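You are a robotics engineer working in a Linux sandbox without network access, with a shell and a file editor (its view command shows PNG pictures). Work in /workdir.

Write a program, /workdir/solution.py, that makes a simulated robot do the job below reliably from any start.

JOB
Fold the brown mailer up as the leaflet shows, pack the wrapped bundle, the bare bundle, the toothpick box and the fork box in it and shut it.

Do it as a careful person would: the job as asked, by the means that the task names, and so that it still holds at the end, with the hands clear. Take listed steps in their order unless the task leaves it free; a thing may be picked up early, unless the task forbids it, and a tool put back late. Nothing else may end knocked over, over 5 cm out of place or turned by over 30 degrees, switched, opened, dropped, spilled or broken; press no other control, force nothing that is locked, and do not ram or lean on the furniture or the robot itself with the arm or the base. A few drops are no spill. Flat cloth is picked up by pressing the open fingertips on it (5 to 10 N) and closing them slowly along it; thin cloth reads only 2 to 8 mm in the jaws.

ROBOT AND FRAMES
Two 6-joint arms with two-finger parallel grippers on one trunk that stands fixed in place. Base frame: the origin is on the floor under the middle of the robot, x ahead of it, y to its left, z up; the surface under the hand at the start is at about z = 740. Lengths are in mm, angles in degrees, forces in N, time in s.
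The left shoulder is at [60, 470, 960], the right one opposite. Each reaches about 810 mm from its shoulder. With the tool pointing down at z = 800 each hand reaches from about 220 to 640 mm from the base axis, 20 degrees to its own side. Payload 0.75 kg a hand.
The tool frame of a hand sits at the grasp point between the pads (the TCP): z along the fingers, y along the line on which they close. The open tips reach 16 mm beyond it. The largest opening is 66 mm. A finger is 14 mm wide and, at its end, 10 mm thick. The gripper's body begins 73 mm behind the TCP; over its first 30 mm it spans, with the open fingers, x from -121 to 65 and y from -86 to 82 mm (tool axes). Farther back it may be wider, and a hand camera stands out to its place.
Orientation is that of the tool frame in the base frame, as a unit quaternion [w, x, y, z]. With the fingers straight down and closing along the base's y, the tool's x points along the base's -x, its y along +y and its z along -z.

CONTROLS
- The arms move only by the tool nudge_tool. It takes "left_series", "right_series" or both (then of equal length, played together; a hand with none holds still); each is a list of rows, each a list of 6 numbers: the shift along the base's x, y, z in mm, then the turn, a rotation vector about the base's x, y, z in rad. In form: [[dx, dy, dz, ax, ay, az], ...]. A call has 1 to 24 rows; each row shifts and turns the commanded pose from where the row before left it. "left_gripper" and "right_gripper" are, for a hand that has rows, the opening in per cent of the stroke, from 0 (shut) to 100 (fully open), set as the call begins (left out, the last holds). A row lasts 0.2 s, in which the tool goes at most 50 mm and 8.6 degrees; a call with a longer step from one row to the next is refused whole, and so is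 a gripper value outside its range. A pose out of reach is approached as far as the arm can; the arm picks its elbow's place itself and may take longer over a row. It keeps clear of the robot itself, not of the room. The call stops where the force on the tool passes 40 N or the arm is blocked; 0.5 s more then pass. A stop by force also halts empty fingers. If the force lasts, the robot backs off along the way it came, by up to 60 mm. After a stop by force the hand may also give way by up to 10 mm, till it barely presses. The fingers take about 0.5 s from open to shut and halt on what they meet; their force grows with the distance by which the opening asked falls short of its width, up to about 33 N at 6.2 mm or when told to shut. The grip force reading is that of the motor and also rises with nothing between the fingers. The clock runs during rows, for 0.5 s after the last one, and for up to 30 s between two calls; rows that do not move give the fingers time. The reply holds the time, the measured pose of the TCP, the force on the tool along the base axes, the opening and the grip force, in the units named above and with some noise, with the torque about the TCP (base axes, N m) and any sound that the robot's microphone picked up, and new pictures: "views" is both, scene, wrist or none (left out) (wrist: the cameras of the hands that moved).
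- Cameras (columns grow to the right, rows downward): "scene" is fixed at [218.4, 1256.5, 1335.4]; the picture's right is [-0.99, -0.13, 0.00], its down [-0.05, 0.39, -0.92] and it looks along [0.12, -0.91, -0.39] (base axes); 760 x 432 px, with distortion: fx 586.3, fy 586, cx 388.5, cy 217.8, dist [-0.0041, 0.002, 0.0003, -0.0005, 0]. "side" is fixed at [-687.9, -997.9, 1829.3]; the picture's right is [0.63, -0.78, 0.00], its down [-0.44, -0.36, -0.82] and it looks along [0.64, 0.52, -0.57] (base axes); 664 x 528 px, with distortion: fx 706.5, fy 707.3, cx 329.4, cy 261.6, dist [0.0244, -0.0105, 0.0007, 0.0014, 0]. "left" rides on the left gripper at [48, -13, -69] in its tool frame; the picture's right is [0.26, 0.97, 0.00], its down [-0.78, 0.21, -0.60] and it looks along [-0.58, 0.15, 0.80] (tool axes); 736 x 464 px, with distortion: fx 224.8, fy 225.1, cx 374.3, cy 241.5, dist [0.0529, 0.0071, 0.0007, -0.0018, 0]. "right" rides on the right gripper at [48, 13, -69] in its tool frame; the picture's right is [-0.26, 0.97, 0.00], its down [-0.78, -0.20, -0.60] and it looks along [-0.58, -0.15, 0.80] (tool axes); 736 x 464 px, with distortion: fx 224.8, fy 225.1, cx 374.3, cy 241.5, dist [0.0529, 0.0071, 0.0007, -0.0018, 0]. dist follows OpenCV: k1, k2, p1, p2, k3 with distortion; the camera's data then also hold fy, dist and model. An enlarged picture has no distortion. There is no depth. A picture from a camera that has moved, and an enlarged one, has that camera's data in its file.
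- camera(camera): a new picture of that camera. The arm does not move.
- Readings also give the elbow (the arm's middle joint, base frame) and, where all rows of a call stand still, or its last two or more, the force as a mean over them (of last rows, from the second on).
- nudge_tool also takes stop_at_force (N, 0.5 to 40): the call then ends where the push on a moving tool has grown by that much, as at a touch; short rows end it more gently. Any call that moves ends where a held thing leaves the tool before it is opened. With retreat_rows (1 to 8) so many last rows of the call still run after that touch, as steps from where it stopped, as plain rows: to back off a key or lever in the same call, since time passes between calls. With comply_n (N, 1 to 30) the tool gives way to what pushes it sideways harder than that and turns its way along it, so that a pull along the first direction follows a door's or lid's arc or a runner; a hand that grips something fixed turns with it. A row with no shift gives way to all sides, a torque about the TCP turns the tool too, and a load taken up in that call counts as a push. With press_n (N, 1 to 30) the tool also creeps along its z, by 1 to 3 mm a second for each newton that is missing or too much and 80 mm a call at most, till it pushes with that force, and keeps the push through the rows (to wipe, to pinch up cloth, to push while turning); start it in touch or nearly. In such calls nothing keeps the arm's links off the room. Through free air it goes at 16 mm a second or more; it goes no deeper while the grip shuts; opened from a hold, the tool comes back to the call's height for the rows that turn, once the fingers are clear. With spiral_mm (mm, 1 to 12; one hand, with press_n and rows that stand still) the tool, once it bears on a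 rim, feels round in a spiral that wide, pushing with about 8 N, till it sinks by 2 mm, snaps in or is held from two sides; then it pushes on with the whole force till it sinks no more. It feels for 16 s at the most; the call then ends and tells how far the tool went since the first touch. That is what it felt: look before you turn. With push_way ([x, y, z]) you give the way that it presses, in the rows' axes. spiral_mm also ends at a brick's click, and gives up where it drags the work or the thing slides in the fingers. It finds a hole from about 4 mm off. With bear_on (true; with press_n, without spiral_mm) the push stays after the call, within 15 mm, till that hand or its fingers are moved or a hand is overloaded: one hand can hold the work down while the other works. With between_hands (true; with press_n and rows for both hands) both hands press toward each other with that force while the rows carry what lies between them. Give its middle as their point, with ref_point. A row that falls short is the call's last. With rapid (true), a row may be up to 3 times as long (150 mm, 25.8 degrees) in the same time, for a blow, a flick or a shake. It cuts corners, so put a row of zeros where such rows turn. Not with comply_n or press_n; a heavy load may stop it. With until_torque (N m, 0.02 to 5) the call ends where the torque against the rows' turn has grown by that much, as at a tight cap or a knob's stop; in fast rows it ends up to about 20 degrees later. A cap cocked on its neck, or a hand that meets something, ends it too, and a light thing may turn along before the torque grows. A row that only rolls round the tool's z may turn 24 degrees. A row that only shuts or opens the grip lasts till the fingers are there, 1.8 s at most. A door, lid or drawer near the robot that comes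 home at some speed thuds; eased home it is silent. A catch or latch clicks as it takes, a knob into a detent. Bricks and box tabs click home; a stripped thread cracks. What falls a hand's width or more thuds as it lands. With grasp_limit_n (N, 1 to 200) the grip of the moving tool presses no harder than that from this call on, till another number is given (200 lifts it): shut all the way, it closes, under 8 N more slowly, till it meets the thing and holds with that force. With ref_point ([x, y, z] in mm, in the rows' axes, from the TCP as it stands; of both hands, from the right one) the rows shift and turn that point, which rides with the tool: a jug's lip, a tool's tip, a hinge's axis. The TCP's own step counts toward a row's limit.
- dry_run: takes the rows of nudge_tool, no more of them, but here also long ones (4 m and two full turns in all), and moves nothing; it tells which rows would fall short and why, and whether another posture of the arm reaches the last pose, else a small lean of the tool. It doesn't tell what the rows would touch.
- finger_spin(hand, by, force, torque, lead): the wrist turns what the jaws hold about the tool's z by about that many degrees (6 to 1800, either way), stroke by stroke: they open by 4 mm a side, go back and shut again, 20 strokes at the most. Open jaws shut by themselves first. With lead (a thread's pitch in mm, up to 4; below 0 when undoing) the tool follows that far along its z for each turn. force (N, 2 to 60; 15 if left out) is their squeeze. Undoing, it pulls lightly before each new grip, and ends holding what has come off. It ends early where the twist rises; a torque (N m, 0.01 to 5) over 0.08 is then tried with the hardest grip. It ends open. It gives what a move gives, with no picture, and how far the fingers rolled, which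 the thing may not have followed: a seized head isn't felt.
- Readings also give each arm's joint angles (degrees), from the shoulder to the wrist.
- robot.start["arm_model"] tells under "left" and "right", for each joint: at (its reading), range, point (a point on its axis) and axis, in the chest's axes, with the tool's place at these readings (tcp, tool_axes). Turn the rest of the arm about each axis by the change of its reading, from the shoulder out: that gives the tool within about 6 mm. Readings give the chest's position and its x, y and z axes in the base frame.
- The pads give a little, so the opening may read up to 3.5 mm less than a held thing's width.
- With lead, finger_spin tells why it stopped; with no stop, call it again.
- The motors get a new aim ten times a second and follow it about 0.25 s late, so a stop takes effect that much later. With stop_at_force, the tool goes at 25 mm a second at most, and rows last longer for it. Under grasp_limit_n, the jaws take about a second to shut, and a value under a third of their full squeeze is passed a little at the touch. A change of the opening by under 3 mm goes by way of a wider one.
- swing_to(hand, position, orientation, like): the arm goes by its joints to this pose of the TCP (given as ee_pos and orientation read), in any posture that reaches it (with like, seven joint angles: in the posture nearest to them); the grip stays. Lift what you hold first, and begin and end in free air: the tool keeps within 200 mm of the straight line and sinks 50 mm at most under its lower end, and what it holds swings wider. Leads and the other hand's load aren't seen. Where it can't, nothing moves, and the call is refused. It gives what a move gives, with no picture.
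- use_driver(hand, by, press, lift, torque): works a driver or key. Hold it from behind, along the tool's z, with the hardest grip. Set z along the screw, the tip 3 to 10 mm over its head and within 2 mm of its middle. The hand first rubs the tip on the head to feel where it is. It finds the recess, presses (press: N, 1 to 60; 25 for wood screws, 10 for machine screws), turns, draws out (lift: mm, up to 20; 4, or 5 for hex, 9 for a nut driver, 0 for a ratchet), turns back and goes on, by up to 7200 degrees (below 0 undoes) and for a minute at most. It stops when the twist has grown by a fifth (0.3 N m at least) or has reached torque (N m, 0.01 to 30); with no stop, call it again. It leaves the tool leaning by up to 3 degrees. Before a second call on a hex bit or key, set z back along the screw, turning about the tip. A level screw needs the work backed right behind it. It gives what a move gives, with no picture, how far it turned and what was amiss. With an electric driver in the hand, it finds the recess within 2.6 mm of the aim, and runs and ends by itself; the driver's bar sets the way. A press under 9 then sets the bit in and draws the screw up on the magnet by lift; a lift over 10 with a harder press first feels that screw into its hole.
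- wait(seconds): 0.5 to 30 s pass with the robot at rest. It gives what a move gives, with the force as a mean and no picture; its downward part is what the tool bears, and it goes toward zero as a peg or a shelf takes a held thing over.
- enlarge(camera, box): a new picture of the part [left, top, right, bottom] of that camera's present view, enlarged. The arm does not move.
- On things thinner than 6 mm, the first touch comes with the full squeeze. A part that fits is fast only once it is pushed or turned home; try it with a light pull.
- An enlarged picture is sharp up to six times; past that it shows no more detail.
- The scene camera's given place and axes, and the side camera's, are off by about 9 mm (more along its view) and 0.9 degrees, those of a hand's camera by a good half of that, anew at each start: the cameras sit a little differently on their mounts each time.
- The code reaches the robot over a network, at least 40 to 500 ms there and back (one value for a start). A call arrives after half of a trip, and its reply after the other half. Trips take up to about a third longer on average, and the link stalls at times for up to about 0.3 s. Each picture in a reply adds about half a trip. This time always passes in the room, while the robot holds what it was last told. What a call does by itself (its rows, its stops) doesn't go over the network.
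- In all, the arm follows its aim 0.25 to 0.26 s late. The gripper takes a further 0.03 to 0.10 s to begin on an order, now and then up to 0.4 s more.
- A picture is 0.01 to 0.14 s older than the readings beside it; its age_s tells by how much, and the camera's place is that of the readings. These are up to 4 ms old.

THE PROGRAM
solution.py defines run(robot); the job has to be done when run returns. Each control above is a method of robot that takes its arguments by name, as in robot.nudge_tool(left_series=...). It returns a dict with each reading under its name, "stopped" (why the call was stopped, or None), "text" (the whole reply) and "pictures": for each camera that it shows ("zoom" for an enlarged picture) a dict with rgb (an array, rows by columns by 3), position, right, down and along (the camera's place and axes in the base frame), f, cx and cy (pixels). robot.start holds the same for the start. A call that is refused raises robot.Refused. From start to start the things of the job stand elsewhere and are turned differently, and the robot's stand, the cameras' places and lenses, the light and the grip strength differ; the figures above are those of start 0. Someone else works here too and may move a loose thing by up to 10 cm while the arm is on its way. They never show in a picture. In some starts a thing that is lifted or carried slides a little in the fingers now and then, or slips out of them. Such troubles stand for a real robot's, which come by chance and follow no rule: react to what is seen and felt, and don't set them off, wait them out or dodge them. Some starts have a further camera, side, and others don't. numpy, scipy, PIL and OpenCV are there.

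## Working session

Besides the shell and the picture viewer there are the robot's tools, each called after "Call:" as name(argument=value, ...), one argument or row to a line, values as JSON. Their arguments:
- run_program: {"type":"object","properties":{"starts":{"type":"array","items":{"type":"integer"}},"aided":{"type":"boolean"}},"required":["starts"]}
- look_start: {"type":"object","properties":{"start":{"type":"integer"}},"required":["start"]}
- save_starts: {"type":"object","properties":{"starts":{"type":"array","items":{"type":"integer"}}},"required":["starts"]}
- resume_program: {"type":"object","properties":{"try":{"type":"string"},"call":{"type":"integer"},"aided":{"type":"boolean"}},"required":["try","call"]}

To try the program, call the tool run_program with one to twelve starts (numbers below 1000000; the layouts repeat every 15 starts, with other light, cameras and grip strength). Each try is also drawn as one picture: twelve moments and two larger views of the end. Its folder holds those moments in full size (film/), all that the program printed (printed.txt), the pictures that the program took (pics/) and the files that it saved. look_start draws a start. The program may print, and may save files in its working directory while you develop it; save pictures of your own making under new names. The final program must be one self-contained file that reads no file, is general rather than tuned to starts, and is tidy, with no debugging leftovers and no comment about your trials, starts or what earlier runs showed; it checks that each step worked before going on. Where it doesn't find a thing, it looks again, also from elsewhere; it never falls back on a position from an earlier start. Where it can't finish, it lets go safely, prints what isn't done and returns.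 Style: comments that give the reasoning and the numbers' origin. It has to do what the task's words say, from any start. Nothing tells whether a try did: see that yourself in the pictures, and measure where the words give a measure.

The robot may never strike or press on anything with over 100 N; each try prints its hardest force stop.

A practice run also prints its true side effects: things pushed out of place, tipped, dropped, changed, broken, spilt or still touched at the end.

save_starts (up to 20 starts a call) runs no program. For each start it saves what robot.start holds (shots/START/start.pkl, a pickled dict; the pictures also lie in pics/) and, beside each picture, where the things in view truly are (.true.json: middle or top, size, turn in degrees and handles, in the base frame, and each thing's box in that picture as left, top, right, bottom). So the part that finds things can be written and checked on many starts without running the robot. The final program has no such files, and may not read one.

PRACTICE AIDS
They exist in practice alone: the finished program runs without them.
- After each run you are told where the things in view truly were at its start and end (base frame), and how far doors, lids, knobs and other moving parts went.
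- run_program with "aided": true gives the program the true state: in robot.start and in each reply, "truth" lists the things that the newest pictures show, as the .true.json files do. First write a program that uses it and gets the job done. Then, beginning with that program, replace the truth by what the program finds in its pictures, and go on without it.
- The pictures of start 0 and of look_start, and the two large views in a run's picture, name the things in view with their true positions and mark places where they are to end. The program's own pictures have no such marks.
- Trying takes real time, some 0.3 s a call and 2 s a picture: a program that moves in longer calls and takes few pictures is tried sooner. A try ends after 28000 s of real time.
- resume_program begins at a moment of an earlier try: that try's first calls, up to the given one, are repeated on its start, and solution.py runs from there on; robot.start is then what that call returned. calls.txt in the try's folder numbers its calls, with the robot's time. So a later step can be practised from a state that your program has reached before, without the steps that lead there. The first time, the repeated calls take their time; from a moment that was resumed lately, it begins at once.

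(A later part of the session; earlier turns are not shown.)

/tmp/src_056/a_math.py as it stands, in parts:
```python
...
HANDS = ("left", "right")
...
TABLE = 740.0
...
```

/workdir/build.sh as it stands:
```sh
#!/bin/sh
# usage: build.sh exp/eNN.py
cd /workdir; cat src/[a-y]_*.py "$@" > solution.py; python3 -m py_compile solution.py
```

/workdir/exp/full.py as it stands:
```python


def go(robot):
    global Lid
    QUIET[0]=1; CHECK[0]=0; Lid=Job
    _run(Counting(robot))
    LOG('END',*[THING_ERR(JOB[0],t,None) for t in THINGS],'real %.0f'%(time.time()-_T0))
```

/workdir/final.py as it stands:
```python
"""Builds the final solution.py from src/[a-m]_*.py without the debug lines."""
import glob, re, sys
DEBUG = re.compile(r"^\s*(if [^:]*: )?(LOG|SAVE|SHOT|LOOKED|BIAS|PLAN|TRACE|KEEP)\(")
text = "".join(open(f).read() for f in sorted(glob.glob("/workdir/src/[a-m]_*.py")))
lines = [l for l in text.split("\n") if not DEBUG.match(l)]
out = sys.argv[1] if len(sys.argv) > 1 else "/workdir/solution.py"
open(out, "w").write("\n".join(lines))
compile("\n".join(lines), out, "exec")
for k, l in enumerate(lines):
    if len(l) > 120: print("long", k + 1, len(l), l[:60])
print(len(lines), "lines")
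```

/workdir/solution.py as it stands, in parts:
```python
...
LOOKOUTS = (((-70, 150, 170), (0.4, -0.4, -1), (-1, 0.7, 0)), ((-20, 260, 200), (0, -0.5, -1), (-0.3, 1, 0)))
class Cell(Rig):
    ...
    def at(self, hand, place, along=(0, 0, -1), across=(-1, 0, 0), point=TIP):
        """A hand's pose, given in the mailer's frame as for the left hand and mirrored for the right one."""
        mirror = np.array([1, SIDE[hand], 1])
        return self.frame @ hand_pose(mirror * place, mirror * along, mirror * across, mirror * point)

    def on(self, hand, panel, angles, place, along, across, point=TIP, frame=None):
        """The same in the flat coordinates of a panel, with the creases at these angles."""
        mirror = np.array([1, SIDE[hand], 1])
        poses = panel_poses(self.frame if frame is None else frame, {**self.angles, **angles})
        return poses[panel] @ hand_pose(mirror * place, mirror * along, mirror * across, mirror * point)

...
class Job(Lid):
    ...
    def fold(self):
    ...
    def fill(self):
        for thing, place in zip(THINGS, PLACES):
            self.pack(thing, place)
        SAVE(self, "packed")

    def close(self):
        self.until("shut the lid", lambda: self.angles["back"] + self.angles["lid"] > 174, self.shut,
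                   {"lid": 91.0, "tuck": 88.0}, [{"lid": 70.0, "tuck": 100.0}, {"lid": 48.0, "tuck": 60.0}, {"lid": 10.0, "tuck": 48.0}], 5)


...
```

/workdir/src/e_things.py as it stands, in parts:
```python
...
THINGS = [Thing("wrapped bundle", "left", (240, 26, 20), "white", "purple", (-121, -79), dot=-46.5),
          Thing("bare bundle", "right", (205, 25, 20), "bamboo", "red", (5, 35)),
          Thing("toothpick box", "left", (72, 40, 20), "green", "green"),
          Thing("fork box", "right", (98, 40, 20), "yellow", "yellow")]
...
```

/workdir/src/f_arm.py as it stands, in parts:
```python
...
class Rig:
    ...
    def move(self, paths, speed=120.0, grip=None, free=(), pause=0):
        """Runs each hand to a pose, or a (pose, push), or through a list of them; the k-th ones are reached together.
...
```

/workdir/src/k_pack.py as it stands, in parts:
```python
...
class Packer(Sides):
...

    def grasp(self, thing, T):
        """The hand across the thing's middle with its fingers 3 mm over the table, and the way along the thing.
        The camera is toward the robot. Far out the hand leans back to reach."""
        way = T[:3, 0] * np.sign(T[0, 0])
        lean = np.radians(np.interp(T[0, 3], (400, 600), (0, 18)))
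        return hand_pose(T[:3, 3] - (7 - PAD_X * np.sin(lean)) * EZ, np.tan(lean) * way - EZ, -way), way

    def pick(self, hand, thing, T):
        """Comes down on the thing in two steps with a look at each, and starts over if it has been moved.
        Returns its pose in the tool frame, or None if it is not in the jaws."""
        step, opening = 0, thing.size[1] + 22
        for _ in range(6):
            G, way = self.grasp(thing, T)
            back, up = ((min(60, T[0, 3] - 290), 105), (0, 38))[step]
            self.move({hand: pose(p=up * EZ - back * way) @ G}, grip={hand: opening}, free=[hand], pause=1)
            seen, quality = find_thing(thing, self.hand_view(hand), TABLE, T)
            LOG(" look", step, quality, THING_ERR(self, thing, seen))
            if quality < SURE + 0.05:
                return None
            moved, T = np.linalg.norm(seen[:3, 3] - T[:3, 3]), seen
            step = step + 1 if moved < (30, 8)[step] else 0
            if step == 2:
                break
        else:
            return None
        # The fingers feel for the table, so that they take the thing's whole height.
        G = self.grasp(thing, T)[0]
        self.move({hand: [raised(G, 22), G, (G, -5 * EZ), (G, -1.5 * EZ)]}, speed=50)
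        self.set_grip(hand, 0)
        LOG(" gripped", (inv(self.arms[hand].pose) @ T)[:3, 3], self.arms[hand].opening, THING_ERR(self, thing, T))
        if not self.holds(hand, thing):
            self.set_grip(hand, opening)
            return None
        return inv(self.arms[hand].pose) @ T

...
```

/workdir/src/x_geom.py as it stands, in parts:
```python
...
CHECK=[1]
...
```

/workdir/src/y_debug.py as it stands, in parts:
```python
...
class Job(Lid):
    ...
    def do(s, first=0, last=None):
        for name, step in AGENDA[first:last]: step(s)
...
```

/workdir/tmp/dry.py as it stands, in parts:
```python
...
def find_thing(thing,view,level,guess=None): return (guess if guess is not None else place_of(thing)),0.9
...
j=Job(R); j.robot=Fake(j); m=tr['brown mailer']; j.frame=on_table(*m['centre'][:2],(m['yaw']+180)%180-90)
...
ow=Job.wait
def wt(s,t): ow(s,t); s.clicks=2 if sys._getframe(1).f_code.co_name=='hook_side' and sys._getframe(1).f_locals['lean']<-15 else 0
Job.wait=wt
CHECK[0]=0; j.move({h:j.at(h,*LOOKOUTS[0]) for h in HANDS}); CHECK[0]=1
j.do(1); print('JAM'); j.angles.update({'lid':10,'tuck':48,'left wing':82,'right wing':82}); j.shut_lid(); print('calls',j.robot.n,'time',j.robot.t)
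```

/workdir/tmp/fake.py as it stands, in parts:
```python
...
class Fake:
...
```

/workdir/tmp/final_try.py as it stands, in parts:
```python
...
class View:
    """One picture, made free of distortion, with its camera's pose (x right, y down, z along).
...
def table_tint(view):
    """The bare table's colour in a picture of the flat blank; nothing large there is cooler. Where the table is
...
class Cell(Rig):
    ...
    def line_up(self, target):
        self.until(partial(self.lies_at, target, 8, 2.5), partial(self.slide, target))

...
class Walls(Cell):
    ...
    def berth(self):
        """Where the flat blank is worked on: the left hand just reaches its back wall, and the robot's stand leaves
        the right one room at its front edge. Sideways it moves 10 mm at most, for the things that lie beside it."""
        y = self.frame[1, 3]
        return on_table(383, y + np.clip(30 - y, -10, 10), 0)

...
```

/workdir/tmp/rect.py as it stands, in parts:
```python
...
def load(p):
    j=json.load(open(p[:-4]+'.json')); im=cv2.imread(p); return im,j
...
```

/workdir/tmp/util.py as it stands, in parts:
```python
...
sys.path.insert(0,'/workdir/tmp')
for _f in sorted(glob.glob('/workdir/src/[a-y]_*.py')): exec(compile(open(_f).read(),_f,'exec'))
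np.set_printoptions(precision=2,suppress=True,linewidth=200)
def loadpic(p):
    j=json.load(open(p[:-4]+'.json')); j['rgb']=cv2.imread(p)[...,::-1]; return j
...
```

```bash
cd /workdir; cat tmp/t45.py; echo ------; cat tmp/t46.py; echo ------; cat tmp/t47.py
```

```text
exec(open('/workdir/tmp/util.py').read())
D=pickle.load(open('tmp/ds.pkl','rb'))
def aug(p,target,cast,ref):
    j=loadpic(p)
    if target:
        g=target/ref*np.exp(np.array([cast,0,-cast]))
        j['rgb']=np.clip(j['rgb']*g,0,255).astype(np.uint8)
    return View(j)
def refG(p):
    __n=View(loadpic(p)); return np.percentile(__n.rgb[...,1],80)
runs=sys.argv[1].split(',')
for target,cast in eval(sys.argv[2]):
  for r in runs:
    o=[]
    for e in D:
        if 'start'+r not in e['p'] or e['q']<0.3: continue
        ref=refG(e['start']); v=aug(e['p'],target,cast,ref); v.pose=e['pose']; v.tint=table_tint(aug(e['start'],target,cast,ref))
        th=THINGS[e['thing']]; T,q=max((find_thing(th,v,e['level'],g) for g in e['guesses']),key=lambda f:f[1])
        err=99 if T is None else np.linalg.norm(T[:2,3]-e['T'][:2,3]); ya=0 if T is None else (yaw_of(T)-yaw_of(e['T'])+90)%180-90
        o.append('%s%s%02d'%('WBTF'[e['thing']],e['kind'][0] if e['kind'][0]!='l' else '',min(99,q*100))+('(%d,%d)'%(err,ya) if err>3 or abs(ya)>2 else ''))
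    print(r,target,cast,' '.join(o),flush=True)
------
exec(open('/workdir/tmp/util.py').read())
def refG(p): return np.percentile(cv2.imread(p)[...,1],80)
def gain(p,target,cst): return target/refG(p)*np.exp(np.array([cst,0,-cst])) if target else 1
def remake(v,g):
    K=v.K;T=v.pose
    return View(dict(rgb=np.clip(v.rgb*g,0,255).astype(np.uint8),f=K[0,0],fy=K[1,1],cx=K[0,2],cy=K[1,2],right=T[:3,0],down=T[:3,1],along=T[:3,2],position=T[:3,3]))
for r in sys.argv[1].split(','):
  for target,cst in eval(sys.argv[2]):
    D=glob.glob('runs/*start'+r)[-1]; G={c:gain(D+'/pics/000_%s.png'%c,target,cst) for c in ('left','right','scene')}
    tint={c:table_tint(remake(View(loadpic(D+'/pics/000_%s.png'%c)),G[c])) for c in G}; o=[]
    for p in sorted(glob.glob(D+'/shot_*.pkl')):
        d=load_shot(p)
        if 'tframe' not in d: continue
        V=[]
        for k,v in enumerate(d['V']):
            c='scene' if v.K[0,0]>400 else ('left','right')[k] if len(d['V'])==3 else 'right' if 'rock' in d['loose'] or d['states'][0][1]['rock']>4 else 'left'
            w=remake(v,G[c]); w.tint=tint[c]; V.append(w)
        ta=d['tangles']; (f,an),mis=find_mailer(V,d['states'],d['loose']); e=inv(d['tframe'])@f
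        bad=' '.join('%s=%.0f/%.0f'%(brief(k),an[k],ta[k]) for k in d['loose'] if abs(an[k]-ta[k])>4 and 'top' not in k and 'inner' not in k)
        o.append('%s:%02d'%(p[-7:-4],mis*1000)+('(%.0f,%.1f)'%(np.linalg.norm(e[:2,3]),yaw_of(e)) if np.linalg.norm(e[:2,3])>3 or abs(yaw_of(e))>1 else '')+('[%s]'%bad if bad else ''))
    print(r,target,*[t[0].round(2) for t in tint.values()],' '.join(o),flush=True)
------
exec(open('/workdir/tmp/util.py').read())
LOG=lambda *a:None
def refG(p): return np.percentile(cv2.imread(p)[...,1],80)
def aug(p,g):
    j=loadpic(p); j['rgb']=np.clip(j['rgb']*g,0,255).astype(np.uint8); return View(j)
for r in sys.argv[1].split(','):
  D=glob.glob('runs/*start'+r)[-1]; P=sorted(glob.glob(D+'/pics/*.png')); z=[p for p in P if 'zoom' in p][0]
  P=[p for p in P if p<=z and 'side' not in p]; ref={}
  for target,cst in eval(sys.argv[2]):
    o=[]; G={c:(target/refG(D+'/pics/000_%s.png'%c)*np.exp(np.array([cst,0,-cst])) if target else 1) for c in ('left','right','scene')}; G['zoom']=G['scene']
    for p in P:
        v=aug(p,G[p.split('_')[-1][:-4]])
        if '000_' in p: o.append('%.2f'%find_blank(v)[1]); continue
        s=sight_blank(v)
        if s is None: o.append('X'); continue
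        ref.setdefault(p,s[0]); e=untwist(inv(ref[p])@s[0]); o.append('%.1f'%np.linalg.norm(e[:3]))
    for h in HANDS:
        ck=pickle.load(open(sorted(glob.glob(D+'/ck_*.pkl'))[0],'rb'))[1]
        m=fit_mount([aug(p,G[h]) for p in P if h in p and '000_' not in p],ck['arms'][h]['given_mount'])[0]; ref.setdefault(h,m); o.append('m%.1f'%np.linalg.norm((m-ref[h])[:3,3]))
    print(r,target,' '.join(o),flush=True)
```

```bash
cd /workdir; sed -i "s#glob.glob('/workdir/src/\[a-y\]_\*.py')#glob.glob(__import__('os').environ.get('SRC','/workdir/src')+'/[a-y]_*.py')#" tmp/util.py
python3 - <<'EOF'
p='/workdir/src/k_pack.py'; s=open(p).read()
s=s.replace("def grasp(self, thing, T):","def grasp(self, T):").replace("self.grasp(thing, T)","self.grasp(T)").replace("The hand across the thing's middle with","The hand across the middle of a thing at T with").replace('''"""The hand across the middle of a thing at T with its fingers 3 mm over the table, and the way along the thing.''','''"""The hand across a thing's middle with the grasp point 3 mm over the table, and the way along the thing.''')
open(p,'w').write(s)
s=open('/workdir/tmp/dry.py').read()
s=s[:s.index("CHECK[0]=0; j.move")].replace("=='hook_side'"," in ('hook_side','shut_side')")
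s+='''
CHECK[0]=0; REC=[]; on=Fake.nudge_tool
def nt(s,**k):
    REC.append((sys._getframe(2).f_code.co_name,k)); return on(s,**k)
Fake.nudge_tool=nt
j.move({h:j.at(h,*LOOKOUTS[0]) for h in HANDS})
if hasattr(j,'do'): j.do(1)
else: j.line_up(j.berth()); j.fold(); j.fill(); j.close()
pickle.dump(REC,open(sys.argv[2],'wb'))
'''
open('/workdir/tmp/dry_rec.py','w').write(s)
EOF
grep -n "def grasp" -A6 src/k_pack.py
(SRC=/workdir/bak/c13b/src python3 tmp/dry_rec.py 7 tmp/old.pkl >/dev/null &  python3 tmp/dry_rec.py 7 tmp/new.pkl > /dev/null; wait)
python3 - <<'EOF'
import pickle,numpy as np
a=pickle.load(open('/workdir/tmp/old.pkl','rb')); b=pickle.load(open('/workdir/tmp/new.pkl','rb')); print(len(a),len(b))
for i,((n,x),(m,y)) in enumerate(zip(a,b)):
    bad=set(x)!=set(y) or any(np.shape(x[k])!=np.shape(y[k]) or np.abs(np.array(x[k])-y[k]).max()>1e-3 for k in x)
    if bad: print(i,n,m,[ (k,np.shape(x[k]),np.shape(y.get(k))) for k in x if np.shape(x[k])!=np.shape(y.get(k))][:1])
EOF
```

```text
32:    def grasp(self, T):
33-        """The hand across a thing's middle with the grasp point 3 mm over the table, and the way along the thing.
34-        The camera is toward the robot. Far out the hand leans back to reach."""
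35-        way = T[:3, 0] * np.sign(T[0, 0])
36-        lean = np.radians(np.interp(T[0, 3], (400, 600), (0, 18)))
37-        return hand_pose(T[:3, 3] - (7 - PAD_X * np.sin(lean)) * EZ, np.tan(lean) * way - EZ, -way), way
38-
332 332
128 lean_on lean_on [('left_series', (12, 6), (16, 6))]
129 lean_on lean_on []
130 shut_side lock_side [('left_series', (3, 6), (4, 6))]
131 park park []
170 lean_on lean_on [('left_series', (12, 6), (16, 6))]
171 lean_on lean_on []
172 shut_side lock_side [('left_series', (3, 6), (4, 6))]
173 park park []
```

```bash
cd /workdir; nproc; (python3 tmp/t45.py 321,319 "[(0,0)]" > tmp/o45.txt 2>&1 & python3 tmp/t46.py 330 "[(0,0)]" > tmp/o46.txt 2>&1 &  python3 tmp/t47.py 330 "[(0,0)]" > tmp/o47.txt 2>&1; wait); cat tmp/o45.txt tmp/o46.txt tmp/o47.txt
```

```text
2
321 0 0 Ws94 W92 W92 Wp79 Bs81 B80 B84 Bp75 Ts94 T91 T88 Tp82 Fs86 F95 F90 Fp93
319 0 0 Ws96 W93 W93 Wp83 Bs68 B79 Bs68 B67 Bs75(39,-1) Bs65 B72 Bs70 B69 Bs68(39,-1) Bs68 B74
330 0 0.19 0.25 0.2 028:21 047:56 057:36 064:58 074:34 081:55 091:34
330 0 0.93 0.94 0.60 0.0 0.0 0.0 0.0 0.0 0.0 0.0 0.0 0.0 0.0 0.0 0.0 0.0 m0.0 m0.0
```

```bash
cd /workdir; sed -i 's/The hand across a thing.s middle with the grasp point 3 mm over the table, and the way along the thing./The hand across a thing'"'"'s middle with its fingertips 3 mm over the table, and the way along the thing./' src/k_pack.py
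cat > tmp/t48.py <<'EOF'
exec(open('/workdir/tmp/util.py').read())
D=pickle.load(open('tmp/ds.pkl','rb')); o=[]
for e in D:
    if e['kind'][0]!='s' or e['q']<0.3: continue
    v=View(loadpic(e['p'])); v.pose=e['pose']; v.tint=table_tint(View(loadpic(e['start'])))
    for k in ((1,3) if 'left' in e['p'] else (0,2)):
        T,q=find_thing(THINGS[k],v,TABLE)
        o.append((round(float(q),2),'WBTF'[k],e['p'][5:17],e['p'][-13:],None if T is None else np.round(T[:2,3])))
o.sort(key=lambda x:-x[0]); print(len(o)); [print(x) for x in o[:14]]
EOF
timeout 550 python3 tmp/t48.py
```

```text
104
(0.8, 'B', '082_start324', '/332_left.png', array([387.,  43.]))
(0.0, 'B', '082_start319', '/286_left.png', None)
(0.0, 'F', '082_start319', '/286_left.png', None)
(0.0, 'W', '082_start319', '309_right.png', None)
(0.0, 'T', '082_start319', '309_right.png', None)
(0.0, 'W', '082_start319', '316_right.png', None)
(0.0, 'T', '082_start319', '316_right.png', None)
(0.0, 'W', '082_start319', '322_right.png', None)
(0.0, 'T', '082_start319', '322_right.png', None)
(0.0, 'W', '082_start319', '326_right.png', None)
(0.0, 'T', '082_start319', '326_right.png', None)
(0.0, 'W', '082_start319', '332_right.png', None)
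(0.0, 'T', '082_start319', '332_right.png', None)
(0.0, 'W', '082_start319', '338_right.png', None)
```

```bash
cd /workdir; python3 final.py; python3 tmp/unused.py solution.py; mkdir -p bak/c14a; cp -r src solution.py final.py bak/c14a/
```

```text
2026 lines
unused ['run', '_']
undefined []
walk unused local {'level', 'radius'}
undefined attrs ['astype']
```

Call:
run_program(
  starts=[343,344,345,346,347,348,349,350,351,352,353,354],
  aided=false,
)

```text
start 343: the program ran to its end; ended at 1274 s after 456 calls; force stops 0; side effects: none; picture: runs/085_start343/film.png
truly, at the start (base frame, mm): brown mailer middle [372.0, -4.0, 741.0], turned -95.0 degrees; wrapped bundle middle [518.0, 333.0, 750.0], turned -109.0 degrees; brown mailer inside top [376.0, -4.0, 743.0], turned -95.0 degrees; bare bundle middle [397.0, -315.0, 750.0], turned -86.0 degrees; toothpick box middle [442.0, 469.0, 750.0], turned 22.0 degrees; fork box middle [456.0, -373.0, 750.0], turned 1.0 degrees; brown mailer left inner wall middle [391.0, 224.0, 741.0], turned to 0.0 degrees (shut 90.0, open 0.0); brown mailer left wall top middle [389.0, 193.0, 741.0], turned to 0.0 degrees (shut 90.0, open 0.0); brown mailer left outer wall middle [386.0, 161.0, 741.0], turned to 0.0 degrees (shut 90.0, open 0.0); brown mailer left back ear middle [468.0, 147.0, 741.0], turned to 0.0 degrees (shut 90.0, open 0.0); brown mailer right outer wall middle [358.0, -169.0, 741.0], turned to 0.0 degrees (shut 90.0, open 0.0); brown mailer right front ear middle [276.0, -155.0, 741.0], turned to -0.0 degrees (shut 90.0, open 0.0); brown mailer left front ear middle [303.0, 161.0, 741.0], turned to -0.0 degrees (shut 90.0, open 0.0); brown mailer right wall top middle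 [355.0, -201.0, 741.0], turned to 0.0 degrees (shut 90.0, open 0.0); brown mailer right inner wall middle [353.0, -232.0, 741.0], turned to 0.0 degrees (shut 90.0, open 0.0); brown mailer right back ear middle [441.0, -169.0, 741.0], turned to 0.0 degrees (shut 90.0, open 0.0)
truly, at the end (base frame, mm): brown mailer middle [357.0, 38.0, 741.0], turned -86.0 degrees; wrapped bundle middle [397.0, 40.0, 753.0], turned -176.0 degrees; brown mailer inside top [361.0, 38.0, 743.0], turned -86.0 degrees; bare bundle middle [355.0, 35.0, 753.0], turned 4.0 degrees; toothpick box middle [366.0, 98.0, 773.0], turned -85.0 degrees; fork box middle [374.0, -5.0, 773.0], turned 96.0 degrees; brown mailer left wall top middle [346.0, 172.0, 799.0], turned to 89.3 degrees (shut 90.0, open 0.0); brown mailer right wall top middle [367.0, -96.0, 799.0], turned to 80.5 degrees (shut 90.0, open 0.0); brown mailer left front ear middle [312.0, 169.0, 771.0], turned to 89.4 degrees (shut 90.0, open 0.0); brown mailer right front ear middle [333.0, -99.0, 771.0], turned to 89.4 degrees (shut 90.0, open 0.0); brown mailer left lid wing middle [347.0, 164.0, 775.0], turned to 88.9 degrees (shut 90.0, open 0.0); brown mailer right lid wing middle [367.0, -88.0, 775.0], turned to 88.9 degrees (shut 90.0, open 0.0); brown mailer left outer wall middle [346.0, 175.0, 770.0], turned to 89.5 degrees (shut 90.0, open 0.0); brown mailer left inner wall middle [347.0, 168.0, 771.0], turned to 90.0 degrees (shut 90.0, open 0.0); brown mailer right inner wall middle [367.0, -92.0, 772.0], turned to 98.7 degrees (shut 90.0, open 0.0); brown mailer right outer wall middle [367.0, -99.0, 770.0], turned to 89.6 degrees (shut 90.0, open 0.0)
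truly, parts that move: brown mailer left inner wall turns from 90 (shut) to 0 (open) degrees: 0 at the start, 0 to 108.9 on the way, 90 at the end; brown mailer left wall top turns from 90 (shut) to 0 (open) degrees: 0 at the start, -0.1 to 92.7 on the way, 89.3 at the end; brown mailer left outer wall turns from 90 (shut) to 0 (open) degrees: 0 at the start, 0 to 90.2 on the way, 89.5 at the end; brown mailer left back ear turns from 90 (shut) to 0 (open) degrees: 0 at the start, -0.6 to 136.4 on the way, 89.5 at the end; brown mailer right outer wall turns from 90 (shut) to 0 (open) degrees: 0 at the start, 0 to 90.7 on the way, 89.6 at the end; brown mailer right front ear turns from 90 (shut) to 0 (open) degrees: -0 at the start, -0 to 132.7 on the way, 89.4 at the end; brown mailer left front ear turns from 90 (shut) to 0 (open) degrees: -0 at the start, -0 to 131.4 on the way, 89.4 at the end; brown mailer right wall top turns from 90 (shut) to 0 (open) degrees: 0 at the start, 0 to 82.4 on the way, 80.5 at the end
Done: find the mailer
Done: fold up the front and back wall
Done: fold in the left ears
Done: fold in the right ears
Done: lock the right side wall
Done: lock the left side wall
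Done: pack the wrapped bundle
Done: pack the bare bundle
Done: pack the toothpick box
Done: pack the fork box
Done: shut the lid

start 344: the program ran to its end; ended at 1317 s after 455 calls; force stops 0; side effects: none; picture: runs/085_start344/film.png
truly, at the start (base frame, mm): brown mailer middle [355.0, 4.0, 741.0], turned -96.0 degrees; wrapped bundle middle [425.0, 353.0, 750.0], turned -83.0 degrees; brown mailer inside top [359.0, 4.0, 743.0], turned -96.0 degrees; bare bundle middle [498.0, -296.0, 750.0], turned -77.0 degrees; toothpick box middle [376.0, 447.0, 750.0], turned 6.0 degrees; fork box middle [335.0, -407.0, 750.0], turned 6.0 degrees; brown mailer right outer wall middle [337.0, -161.0, 741.0], turned to 0.0 degrees (shut 90.0, open 0.0); brown mailer right wall top middle [334.0, -193.0, 741.0], turned to 0.0 degrees (shut 90.0, open 0.0); brown mailer left front ear middle [289.0, 170.0, 741.0], turned to -0.0 degrees (shut 90.0, open 0.0); brown mailer right front ear middle [256.0, -145.0, 741.0], turned to -0.0 degrees (shut 90.0, open 0.0); brown mailer left outer wall middle [372.0, 169.0, 741.0], turned to 0.0 degrees (shut 90.0, open 0.0); brown mailer left wall top middle [376.0, 201.0, 741.0], turned to 0.0 degrees (shut 90.0, open 0.0); brown mailer right back ear middle [420.0, -162.0, 741.0], turned to 0.0 degrees (shut 90.0, open 0.0); brown mailer right inner wall middle [331.0, -224.0, 741.0], turned to 0.0 degrees (shut 90.0, open 0.0); brown mailer left inner wall middle [379.0, 232.0, 741.0], turned to 0.0 degrees (shut 90.0, open 0.0); brown mailer left back ear middle [454.0, 153.0, 741.0], turned to 0.0 degrees (shut 90.0, open 0.0)
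truly, at the end (base frame, mm): brown mailer middle [349.0, 34.0, 741.0], turned -86.0 degrees; wrapped bundle middle [389.0, 36.0, 753.0], turned -176.0 degrees; brown mailer inside top [353.0, 35.0, 743.0], turned -86.0 degrees; bare bundle middle [346.0, 31.0, 753.0], turned 3.0 degrees; toothpick box middle [363.0, 95.0, 773.0], turned -85.0 degrees; fork box middle [368.0, -5.0, 773.0], turned 96.0 degrees; brown mailer right wall top middle [359.0, -99.0, 799.0], turned to 80.4 degrees (shut 90.0, open 0.0); brown mailer left wall top middle [339.0, 168.0, 799.0], turned to 89.2 degrees (shut 90.0, open 0.0); brown mailer left front ear middle [305.0, 166.0, 771.0], turned to 89.4 degrees (shut 90.0, open 0.0); brown mailer right front ear middle [325.0, -102.0, 771.0], turned to 89.5 degrees (shut 90.0, open 0.0); brown mailer left lid wing middle [340.0, 161.0, 775.0], turned to 88.9 degrees (shut 90.0, open 0.0); brown mailer right lid wing middle [359.0, -90.0, 775.0], turned to 92.4 degrees (shut 90.0, open 0.0); brown mailer left outer wall middle [339.0, 172.0, 770.0], turned to 89.5 degrees (shut 90.0, open 0.0); brown mailer right inner wall middle [359.0, -96.0, 772.0], turned to 98.8 degrees (shut 90.0, open 0.0); brown mailer left inner wall middle [339.0, 164.0, 771.0], turned to 90.1 degrees (shut 90.0, open 0.0); brown mailer right outer wall middle [359.0, -103.0, 770.0], turned to 89.6 degrees (shut 90.0, open 0.0)
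truly, parts that move: brown mailer right outer wall turns from 90 (shut) to 0 (open) degrees: 0 at the start, 0 to 90.7 on the way, 89.6 at the end; brown mailer right wall top turns from 90 (shut) to 0 (open) degrees: 0 at the start, -0.1 to 82 on the way, 80.4 at the end; brown mailer left front ear turns from 90 (shut) to 0 (open) degrees: -0 at the start, -0 to 131 on the way, 89.4 at the end; brown mailer right front ear turns from 90 (shut) to 0 (open) degrees: -0 at the start, -0 to 133.3 on the way, 89.5 at the end; brown mailer left outer wall turns from 90 (shut) to 0 (open) degrees: 0 at the start, 0 to 90.4 on the way, 89.5 at the end; brown mailer left wall top turns from 90 (shut) to 0 (open) degrees: 0 at the start, 0 to 92.6 on the way, 89.2 at the end; brown mailer right back ear turns from 90 (shut) to 0 (open) degrees: 0 at the start, 0 to 140 on the way, 89.5 at the end; brown mailer right inner wall turns from 90 (shut) to 0 (open) degrees: 0 at the start, 0 to 111.8 on the way, 98.8 at the end
Done: find the mailer
Done: fold up the front and back wall
Done: fold in the left ears
Done: fold in the right ears
Done: lock the right side wall
Done: lock the left side wall
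Done: pack the wrapped bundle
Done: pack the bare bundle
Done: pack the toothpick box
Done: pack the fork box
Done: shut the lid

start 345: the program ran to its end; ended at 1485 s after 518 calls; force stops 0; side effects: none; picture: runs/085_start345/film.png
truly, at the start (base frame, mm): brown mailer middle [378.0, 29.0, 741.0], turned -99.0 degrees; wrapped bundle middle [467.0, 352.0, 750.0], turned -87.0 degrees; brown mailer inside top [382.0, 28.0, 743.0], turned -99.0 degrees; bare bundle middle [467.0, -279.0, 750.0], turned -101.0 degrees; toothpick box middle [389.0, 453.0, 750.0], turned 21.0 degrees; fork box middle [321.0, -402.0, 750.0], turned -8.0 degrees; brown mailer right outer wall middle [352.0, -135.0, 741.0], turned to 0.0 degrees (shut 90.0, open 0.0); brown mailer right wall top middle [347.0, -167.0, 741.0], turned to 0.0 degrees (shut 90.0, open 0.0); brown mailer right front ear middle [271.0, -115.0, 741.0], turned to -0.0 degrees (shut 90.0, open 0.0); brown mailer right inner wall middle [342.0, -198.0, 741.0], turned to 0.0 degrees (shut 90.0, open 0.0); brown mailer right back ear middle [434.0, -141.0, 741.0], turned to 0.0 degrees (shut 90.0, open 0.0); brown mailer left front ear middle [321.0, 198.0, 741.0], turned to -0.0 degrees (shut 90.0, open 0.0); brown mailer left outer wall middle [404.0, 193.0, 741.0], turned to 0.0 degrees (shut 90.0, open 0.0); brown mailer front wall middle [295.0, 42.0, 741.0], turned to -0.0 degrees (shut 90.0, open 0.0); brown mailer left wall top middle [409.0, 224.0, 741.0], turned to 0.0 degrees (shut 90.0, open 0.0); brown mailer back wall middle [461.0, 15.0, 741.0], turned to -0.0 degrees (shut 90.0, open 0.0)
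truly, at the end (base frame, mm): brown mailer middle [352.0, 41.0, 741.0], turned -84.0 degrees; wrapped bundle middle [392.0, 46.0, 753.0], turned -175.0 degrees; brown mailer inside top [356.0, 41.0, 743.0], turned -84.0 degrees; bare bundle middle [353.0, 37.0, 753.0], turned 4.0 degrees; toothpick box middle [365.0, 103.0, 773.0], turned -83.0 degrees; fork box middle [373.0, -2.0, 773.0], turned 96.0 degrees; brown mailer left wall top middle [339.0, 174.0, 799.0], turned to 88.5 degrees (shut 90.0, open 0.0); brown mailer right wall top middle [366.0, -93.0, 799.0], turned to 80.4 degrees (shut 90.0, open 0.0); brown mailer left front ear middle [305.0, 171.0, 771.0], turned to 89.4 degrees (shut 90.0, open 0.0); brown mailer right front ear middle [332.0, -96.0, 771.0], turned to 89.4 degrees (shut 90.0, open 0.0); brown mailer left lid wing middle [340.0, 165.0, 775.0], turned to 92.2 degrees (shut 90.0, open 0.0); brown mailer left outer wall middle [339.0, 178.0, 770.0], turned to 89.5 degrees (shut 90.0, open 0.0); brown mailer left inner wall middle [340.0, 170.0, 771.0], turned to 90.8 degrees (shut 90.0, open 0.0); brown mailer right lid wing middle [365.0, -85.0, 775.0], turned to 88.9 degrees (shut 90.0, open 0.0); brown mailer right inner wall middle [365.0, -89.0, 772.0], turned to 98.8 degrees (shut 90.0, open 0.0); brown mailer right outer wall middle [366.0, -96.0, 770.0], turned to 89.6 degrees (shut 90.0, open 0.0)
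truly, parts that move: brown mailer right outer wall turns from 90 (shut) to 0 (open) degrees: 0 at the start, 0 to 90.4 on the way, 89.6 at the end; brown mailer right wall top turns from 90 (shut) to 0 (open) degrees: 0 at the start, 0 to 82.3 on the way, 80.4 at the end; brown mailer right front ear turns from 90 (shut) to 0 (open) degrees: -0 at the start, -0 to 131.3 on the way, 89.4 at the end; brown mailer right inner wall turns from 90 (shut) to 0 (open) degrees: 0 at the start, 0 to 111.1 on the way, 98.8 at the end; brown mailer right back ear turns from 90 (shut) to 0 (open) degrees: 0 at the start, -0.8 to 138.5 on the way, 89.5 at the end; brown mailer left front ear turns from 90 (shut) to 0 (open) degrees: -0 at the start, -0 to 129.9 on the way, 89.4 at the end; brown mailer left outer wall turns from 90 (shut) to 0 (open) degrees: 0 at the start, 0 to 90.4 on the way, 89.5 at the end; brown mailer front wall turns from 90 (shut) to 0 (open) degrees: -0 at the start, -0 to 130 on the way, 83.9 at the end
Done: find the mailer
Done: fold up the front and back wall
Done: fold in the left ears
Done: fold in the right ears
Done: lock the right side wall
Done: lock the left side wall
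Done: pack the wrapped bundle
Carrying the bare bundle broke off: stopped in row 2 (right hand): the held thing left the tool; the commanded pose is now the measured one
Done: pack the bare bundle
Done: pack the toothpick box
Done: pack the fork box
Done: shut the lid

start 346: the program ran to its end; ended at 1346 s after 476 calls; force stops 0; side effects: none; picture: runs/085_start346/film.png
truly, at the start (base frame, mm): brown mailer middle [376.0, 35.0, 741.0], turned -90.0 degrees; wrapped bundle middle [386.0, 353.0, 750.0], turned -100.0 degrees; brown mailer inside top [380.0, 35.0, 743.0], turned -90.0 degrees; bare bundle middle [456.0, -250.0, 750.0], turned -67.0 degrees; toothpick box middle [459.0, 463.0, 750.0], turned -8.0 degrees; fork box middle [357.0, -410.0, 750.0], turned -32.0 degrees; brown mailer left outer wall middle [376.0, 201.0, 741.0], turned to 0.0 degrees (shut 90.0, open 0.0); brown mailer left wall top middle [377.0, 233.0, 741.0], turned to 0.0 degrees (shut 90.0, open 0.0); brown mailer left inner wall middle [377.0, 264.0, 741.0], turned to 0.0 degrees (shut 90.0, open 0.0); brown mailer left front ear middle [294.0, 194.0, 741.0], turned to -0.0 degrees (shut 90.0, open 0.0); brown mailer left back ear middle [459.0, 193.0, 741.0], turned to 0.0 degrees (shut 90.0, open 0.0); brown mailer right front ear middle [292.0, -123.0, 741.0], turned to -0.0 degrees (shut 90.0, open 0.0); brown mailer right outer wall middle [375.0, -131.0, 741.0], turned to 0.0 degrees (shut 90.0, open 0.0); brown mailer right wall top middle [374.0, -163.0, 741.0], turned to 0.0 degrees (shut 90.0, open 0.0); brown mailer right inner wall middle [374.0, -194.0, 741.0], turned to 0.0 degrees (shut 90.0, open 0.0); brown mailer left lid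 wing middle [544.0, 181.0, 741.0], turned to 0.0 degrees (shut 90.0, open 0.0)
truly, at the end (base frame, mm): brown mailer middle [355.0, 41.0, 741.0], turned -85.0 degrees; wrapped bundle middle [388.0, 43.0, 753.0], turned -176.0 degrees; brown mailer inside top [359.0, 41.0, 743.0], turned -85.0 degrees; bare bundle middle [352.0, 35.0, 753.0], turned 1.0 degrees; toothpick box middle [364.0, 102.0, 773.0], turned -85.0 degrees; fork box middle [373.0, -2.0, 773.0], turned 95.0 degrees; brown mailer right wall top middle [367.0, -93.0, 799.0], turned to 79.2 degrees (shut 90.0, open 0.0); brown mailer left wall top middle [344.0, 175.0, 799.0], turned to 88.4 degrees (shut 90.0, open 0.0); brown mailer right front ear middle [333.0, -96.0, 771.0], turned to 89.5 degrees (shut 90.0, open 0.0); brown mailer left front ear middle [310.0, 172.0, 771.0], turned to 89.4 degrees (shut 90.0, open 0.0); brown mailer right lid wing middle [366.0, -85.0, 775.0], turned to 88.9 degrees (shut 90.0, open 0.0); brown mailer left lid wing middle [345.0, 167.0, 775.0], turned to 88.9 degrees (shut 90.0, open 0.0); brown mailer right inner wall middle [366.0, -89.0, 772.0], turned to 100.0 degrees (shut 90.0, open 0.0); brown mailer right outer wall middle [367.0, -96.0, 770.0], turned to 89.6 degrees (shut 90.0, open 0.0); brown mailer left outer wall middle [344.0, 178.0, 770.0], turned to 89.5 degrees (shut 90.0, open 0.0); brown mailer left inner wall middle [344.0, 171.0, 771.0], turned to 90.9 degrees (shut 90.0, open 0.0)
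truly, parts that move: brown mailer left outer wall turns from 90 (shut) to 0 (open) degrees: 0 at the start, 0 to 90.4 on the way, 89.5 at the end; brown mailer left wall top turns from 90 (shut) to 0 (open) degrees: 0 at the start, 0 to 91.9 on the way, 88.4 at the end; brown mailer left inner wall turns from 90 (shut) to 0 (open) degrees: 0 at the start, 0 to 106.3 on the way, 90.9 at the end; brown mailer left front ear turns from 90 (shut) to 0 (open) degrees: -0 at the start, -0 to 132.8 on the way, 89.4 at the end; brown mailer left back ear turns from 90 (shut) to 0 (open) degrees: 0 at the start, 0 to 132.7 on the way, 89.5 at the end; brown mailer right front ear turns from 90 (shut) to 0 (open) degrees: -0 at the start, -0 to 133.1 on the way, 89.5 at the end; brown mailer right outer wall turns from 90 (shut) to 0 (open) degrees: 0 at the start, 0 to 91 on the way, 89.6 at the end; brown mailer right wall top turns from 90 (shut) to 0 (open) degrees: 0 at the start, 0 to 81.3 on the way, 79.2 at the end
Done: find the mailer
Done: fold up the front and back wall
Done: fold in the left ears
Done: fold in the right ears
Done: lock the right side wall
Done: lock the left side wall
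Done: pack the wrapped bundle
Done: pack the bare bundle
Done: pack the toothpick box
Done: pack the fork box
Done: shut the lid

start 347: the program ran to its end; ended at 1385 s after 456 calls; force stops 0; side effects: none; picture: runs/085_start347/film.png
truly, at the start (base frame, mm): brown mailer middle [400.0, 6.0, 741.0], turned -95.0 degrees; wrapped bundle middle [418.0, 308.0, 750.0], turned -85.0 degrees; brown mailer inside top [404.0, 6.0, 743.0], turned -95.0 degrees; bare bundle middle [540.0, -281.0, 750.0], turned -113.0 degrees; toothpick box middle [492.0, 436.0, 750.0], turned -27.0 degrees; fork box middle [337.0, -375.0, 750.0], turned -34.0 degrees; brown mailer left outer wall middle [413.0, 172.0, 741.0], turned to 0.0 degrees (shut 90.0, open 0.0); brown mailer left wall top middle [416.0, 204.0, 741.0], turned to 0.0 degrees (shut 90.0, open 0.0); brown mailer left front ear middle [330.0, 171.0, 741.0], turned to -0.0 degrees (shut 90.0, open 0.0); brown mailer left inner wall middle [419.0, 235.0, 741.0], turned to 0.0 degrees (shut 90.0, open 0.0); brown mailer left back ear middle [495.0, 157.0, 741.0], turned to 0.0 degrees (shut 90.0, open 0.0); brown mailer front wall middle [316.0, 13.0, 741.0], turned to -0.0 degrees (shut 90.0, open 0.0); brown mailer back wall middle [484.0, -1.0, 741.0], turned to -0.0 degrees (shut 90.0, open 0.0); brown mailer left lid wing middle [578.0, 139.0, 741.0], turned to 0.0 degrees (shut 90.0, open 0.0); brown mailer right front ear middle [304.0, -145.0, 741.0], turned to -0.0 degrees (shut 90.0, open 0.0); brown mailer lid middle [566.0, -7.0, 741.0], turned to -0.0 degrees (shut 90.0, open 0.0)
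truly, at the end (base frame, mm): brown mailer middle [356.0, 42.0, 741.0], turned -85.0 degrees; wrapped bundle middle [396.0, 42.0, 753.0], turned -175.0 degrees; brown mailer inside top [360.0, 42.0, 743.0], turned -85.0 degrees; bare bundle middle [354.0, 37.0, 753.0], turned 4.0 degrees; toothpick box middle [367.0, 103.0, 773.0], turned -87.0 degrees; fork box middle [377.0, 0.0, 773.0], turned 96.0 degrees; brown mailer left wall top middle [345.0, 175.0, 799.0], turned to 88.7 degrees (shut 90.0, open 0.0); brown mailer right wall top middle [367.0, -92.0, 799.0], turned to 80.0 degrees (shut 90.0, open 0.0); brown mailer left front ear middle [311.0, 172.0, 771.0], turned to 89.4 degrees (shut 90.0, open 0.0); brown mailer right front ear middle [333.0, -95.0, 771.0], turned to 89.5 degrees (shut 90.0, open 0.0); brown mailer left lid wing middle [346.0, 167.0, 775.0], turned to 89.0 degrees (shut 90.0, open 0.0); brown mailer left outer wall middle [345.0, 179.0, 770.0], turned to 89.5 degrees (shut 90.0, open 0.0); brown mailer left inner wall middle [345.0, 171.0, 771.0], turned to 90.6 degrees (shut 90.0, open 0.0); brown mailer right lid wing middle [367.0, -84.0, 775.0], turned to 88.9 degrees (shut 90.0, open 0.0); brown mailer right inner wall middle [367.0, -88.0, 772.0], turned to 99.1 degrees (shut 90.0, open 0.0); brown mailer right outer wall middle [367.0, -95.0, 770.0], turned to 89.6 degrees (shut 90.0, open 0.0)
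truly, parts that move: brown mailer left outer wall turns from 90 (shut) to 0 (open) degrees: 0 at the start, 0 to 90.4 on the way, 89.5 at the end; brown mailer left wall top turns from 90 (shut) to 0 (open) degrees: 0 at the start, 0 to 92.4 on the way, 88.7 at the end; brown mailer left front ear turns from 90 (shut) to 0 (open) degrees: -0 at the start, -0 to 132.6 on the way, 89.4 at the end; brown mailer left inner wall turns from 90 (shut) to 0 (open) degrees: 0 at the start, 0 to 109.2 on the way, 90.6 at the end; brown mailer left back ear turns from 90 (shut) to 0 (open) degrees: 0 at the start, 0 to 135.4 on the way, 89.5 at the end; brown mailer front wall turns from 90 (shut) to 0 (open) degrees: -0 at the start, -0 to 130.4 on the way, 84 at the end; brown mailer back wall turns from 90 (shut) to 0 (open) degrees: -0 at the start, -0 to 91.3 on the way, 91.3 at the end; brown mailer left lid wing turns from 90 (shut) to 0 (open) degrees: 0 at the start, 0 to 150.9 on the way, 89 at the end
Done: find the mailer
Done: fold up the front and back wall
Done: fold in the left ears
Done: fold in the right ears
Done: lock the right side wall
Done: lock the left side wall
Done: pack the wrapped bundle
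Done: pack the bare bundle
Done: pack the toothpick box
Done: pack the fork box
Done: shut the lid

start 348: the program ran to its end; ended at 1347 s after 466 calls; force stops 0; side effects: none; picture: runs/085_start348/film.png
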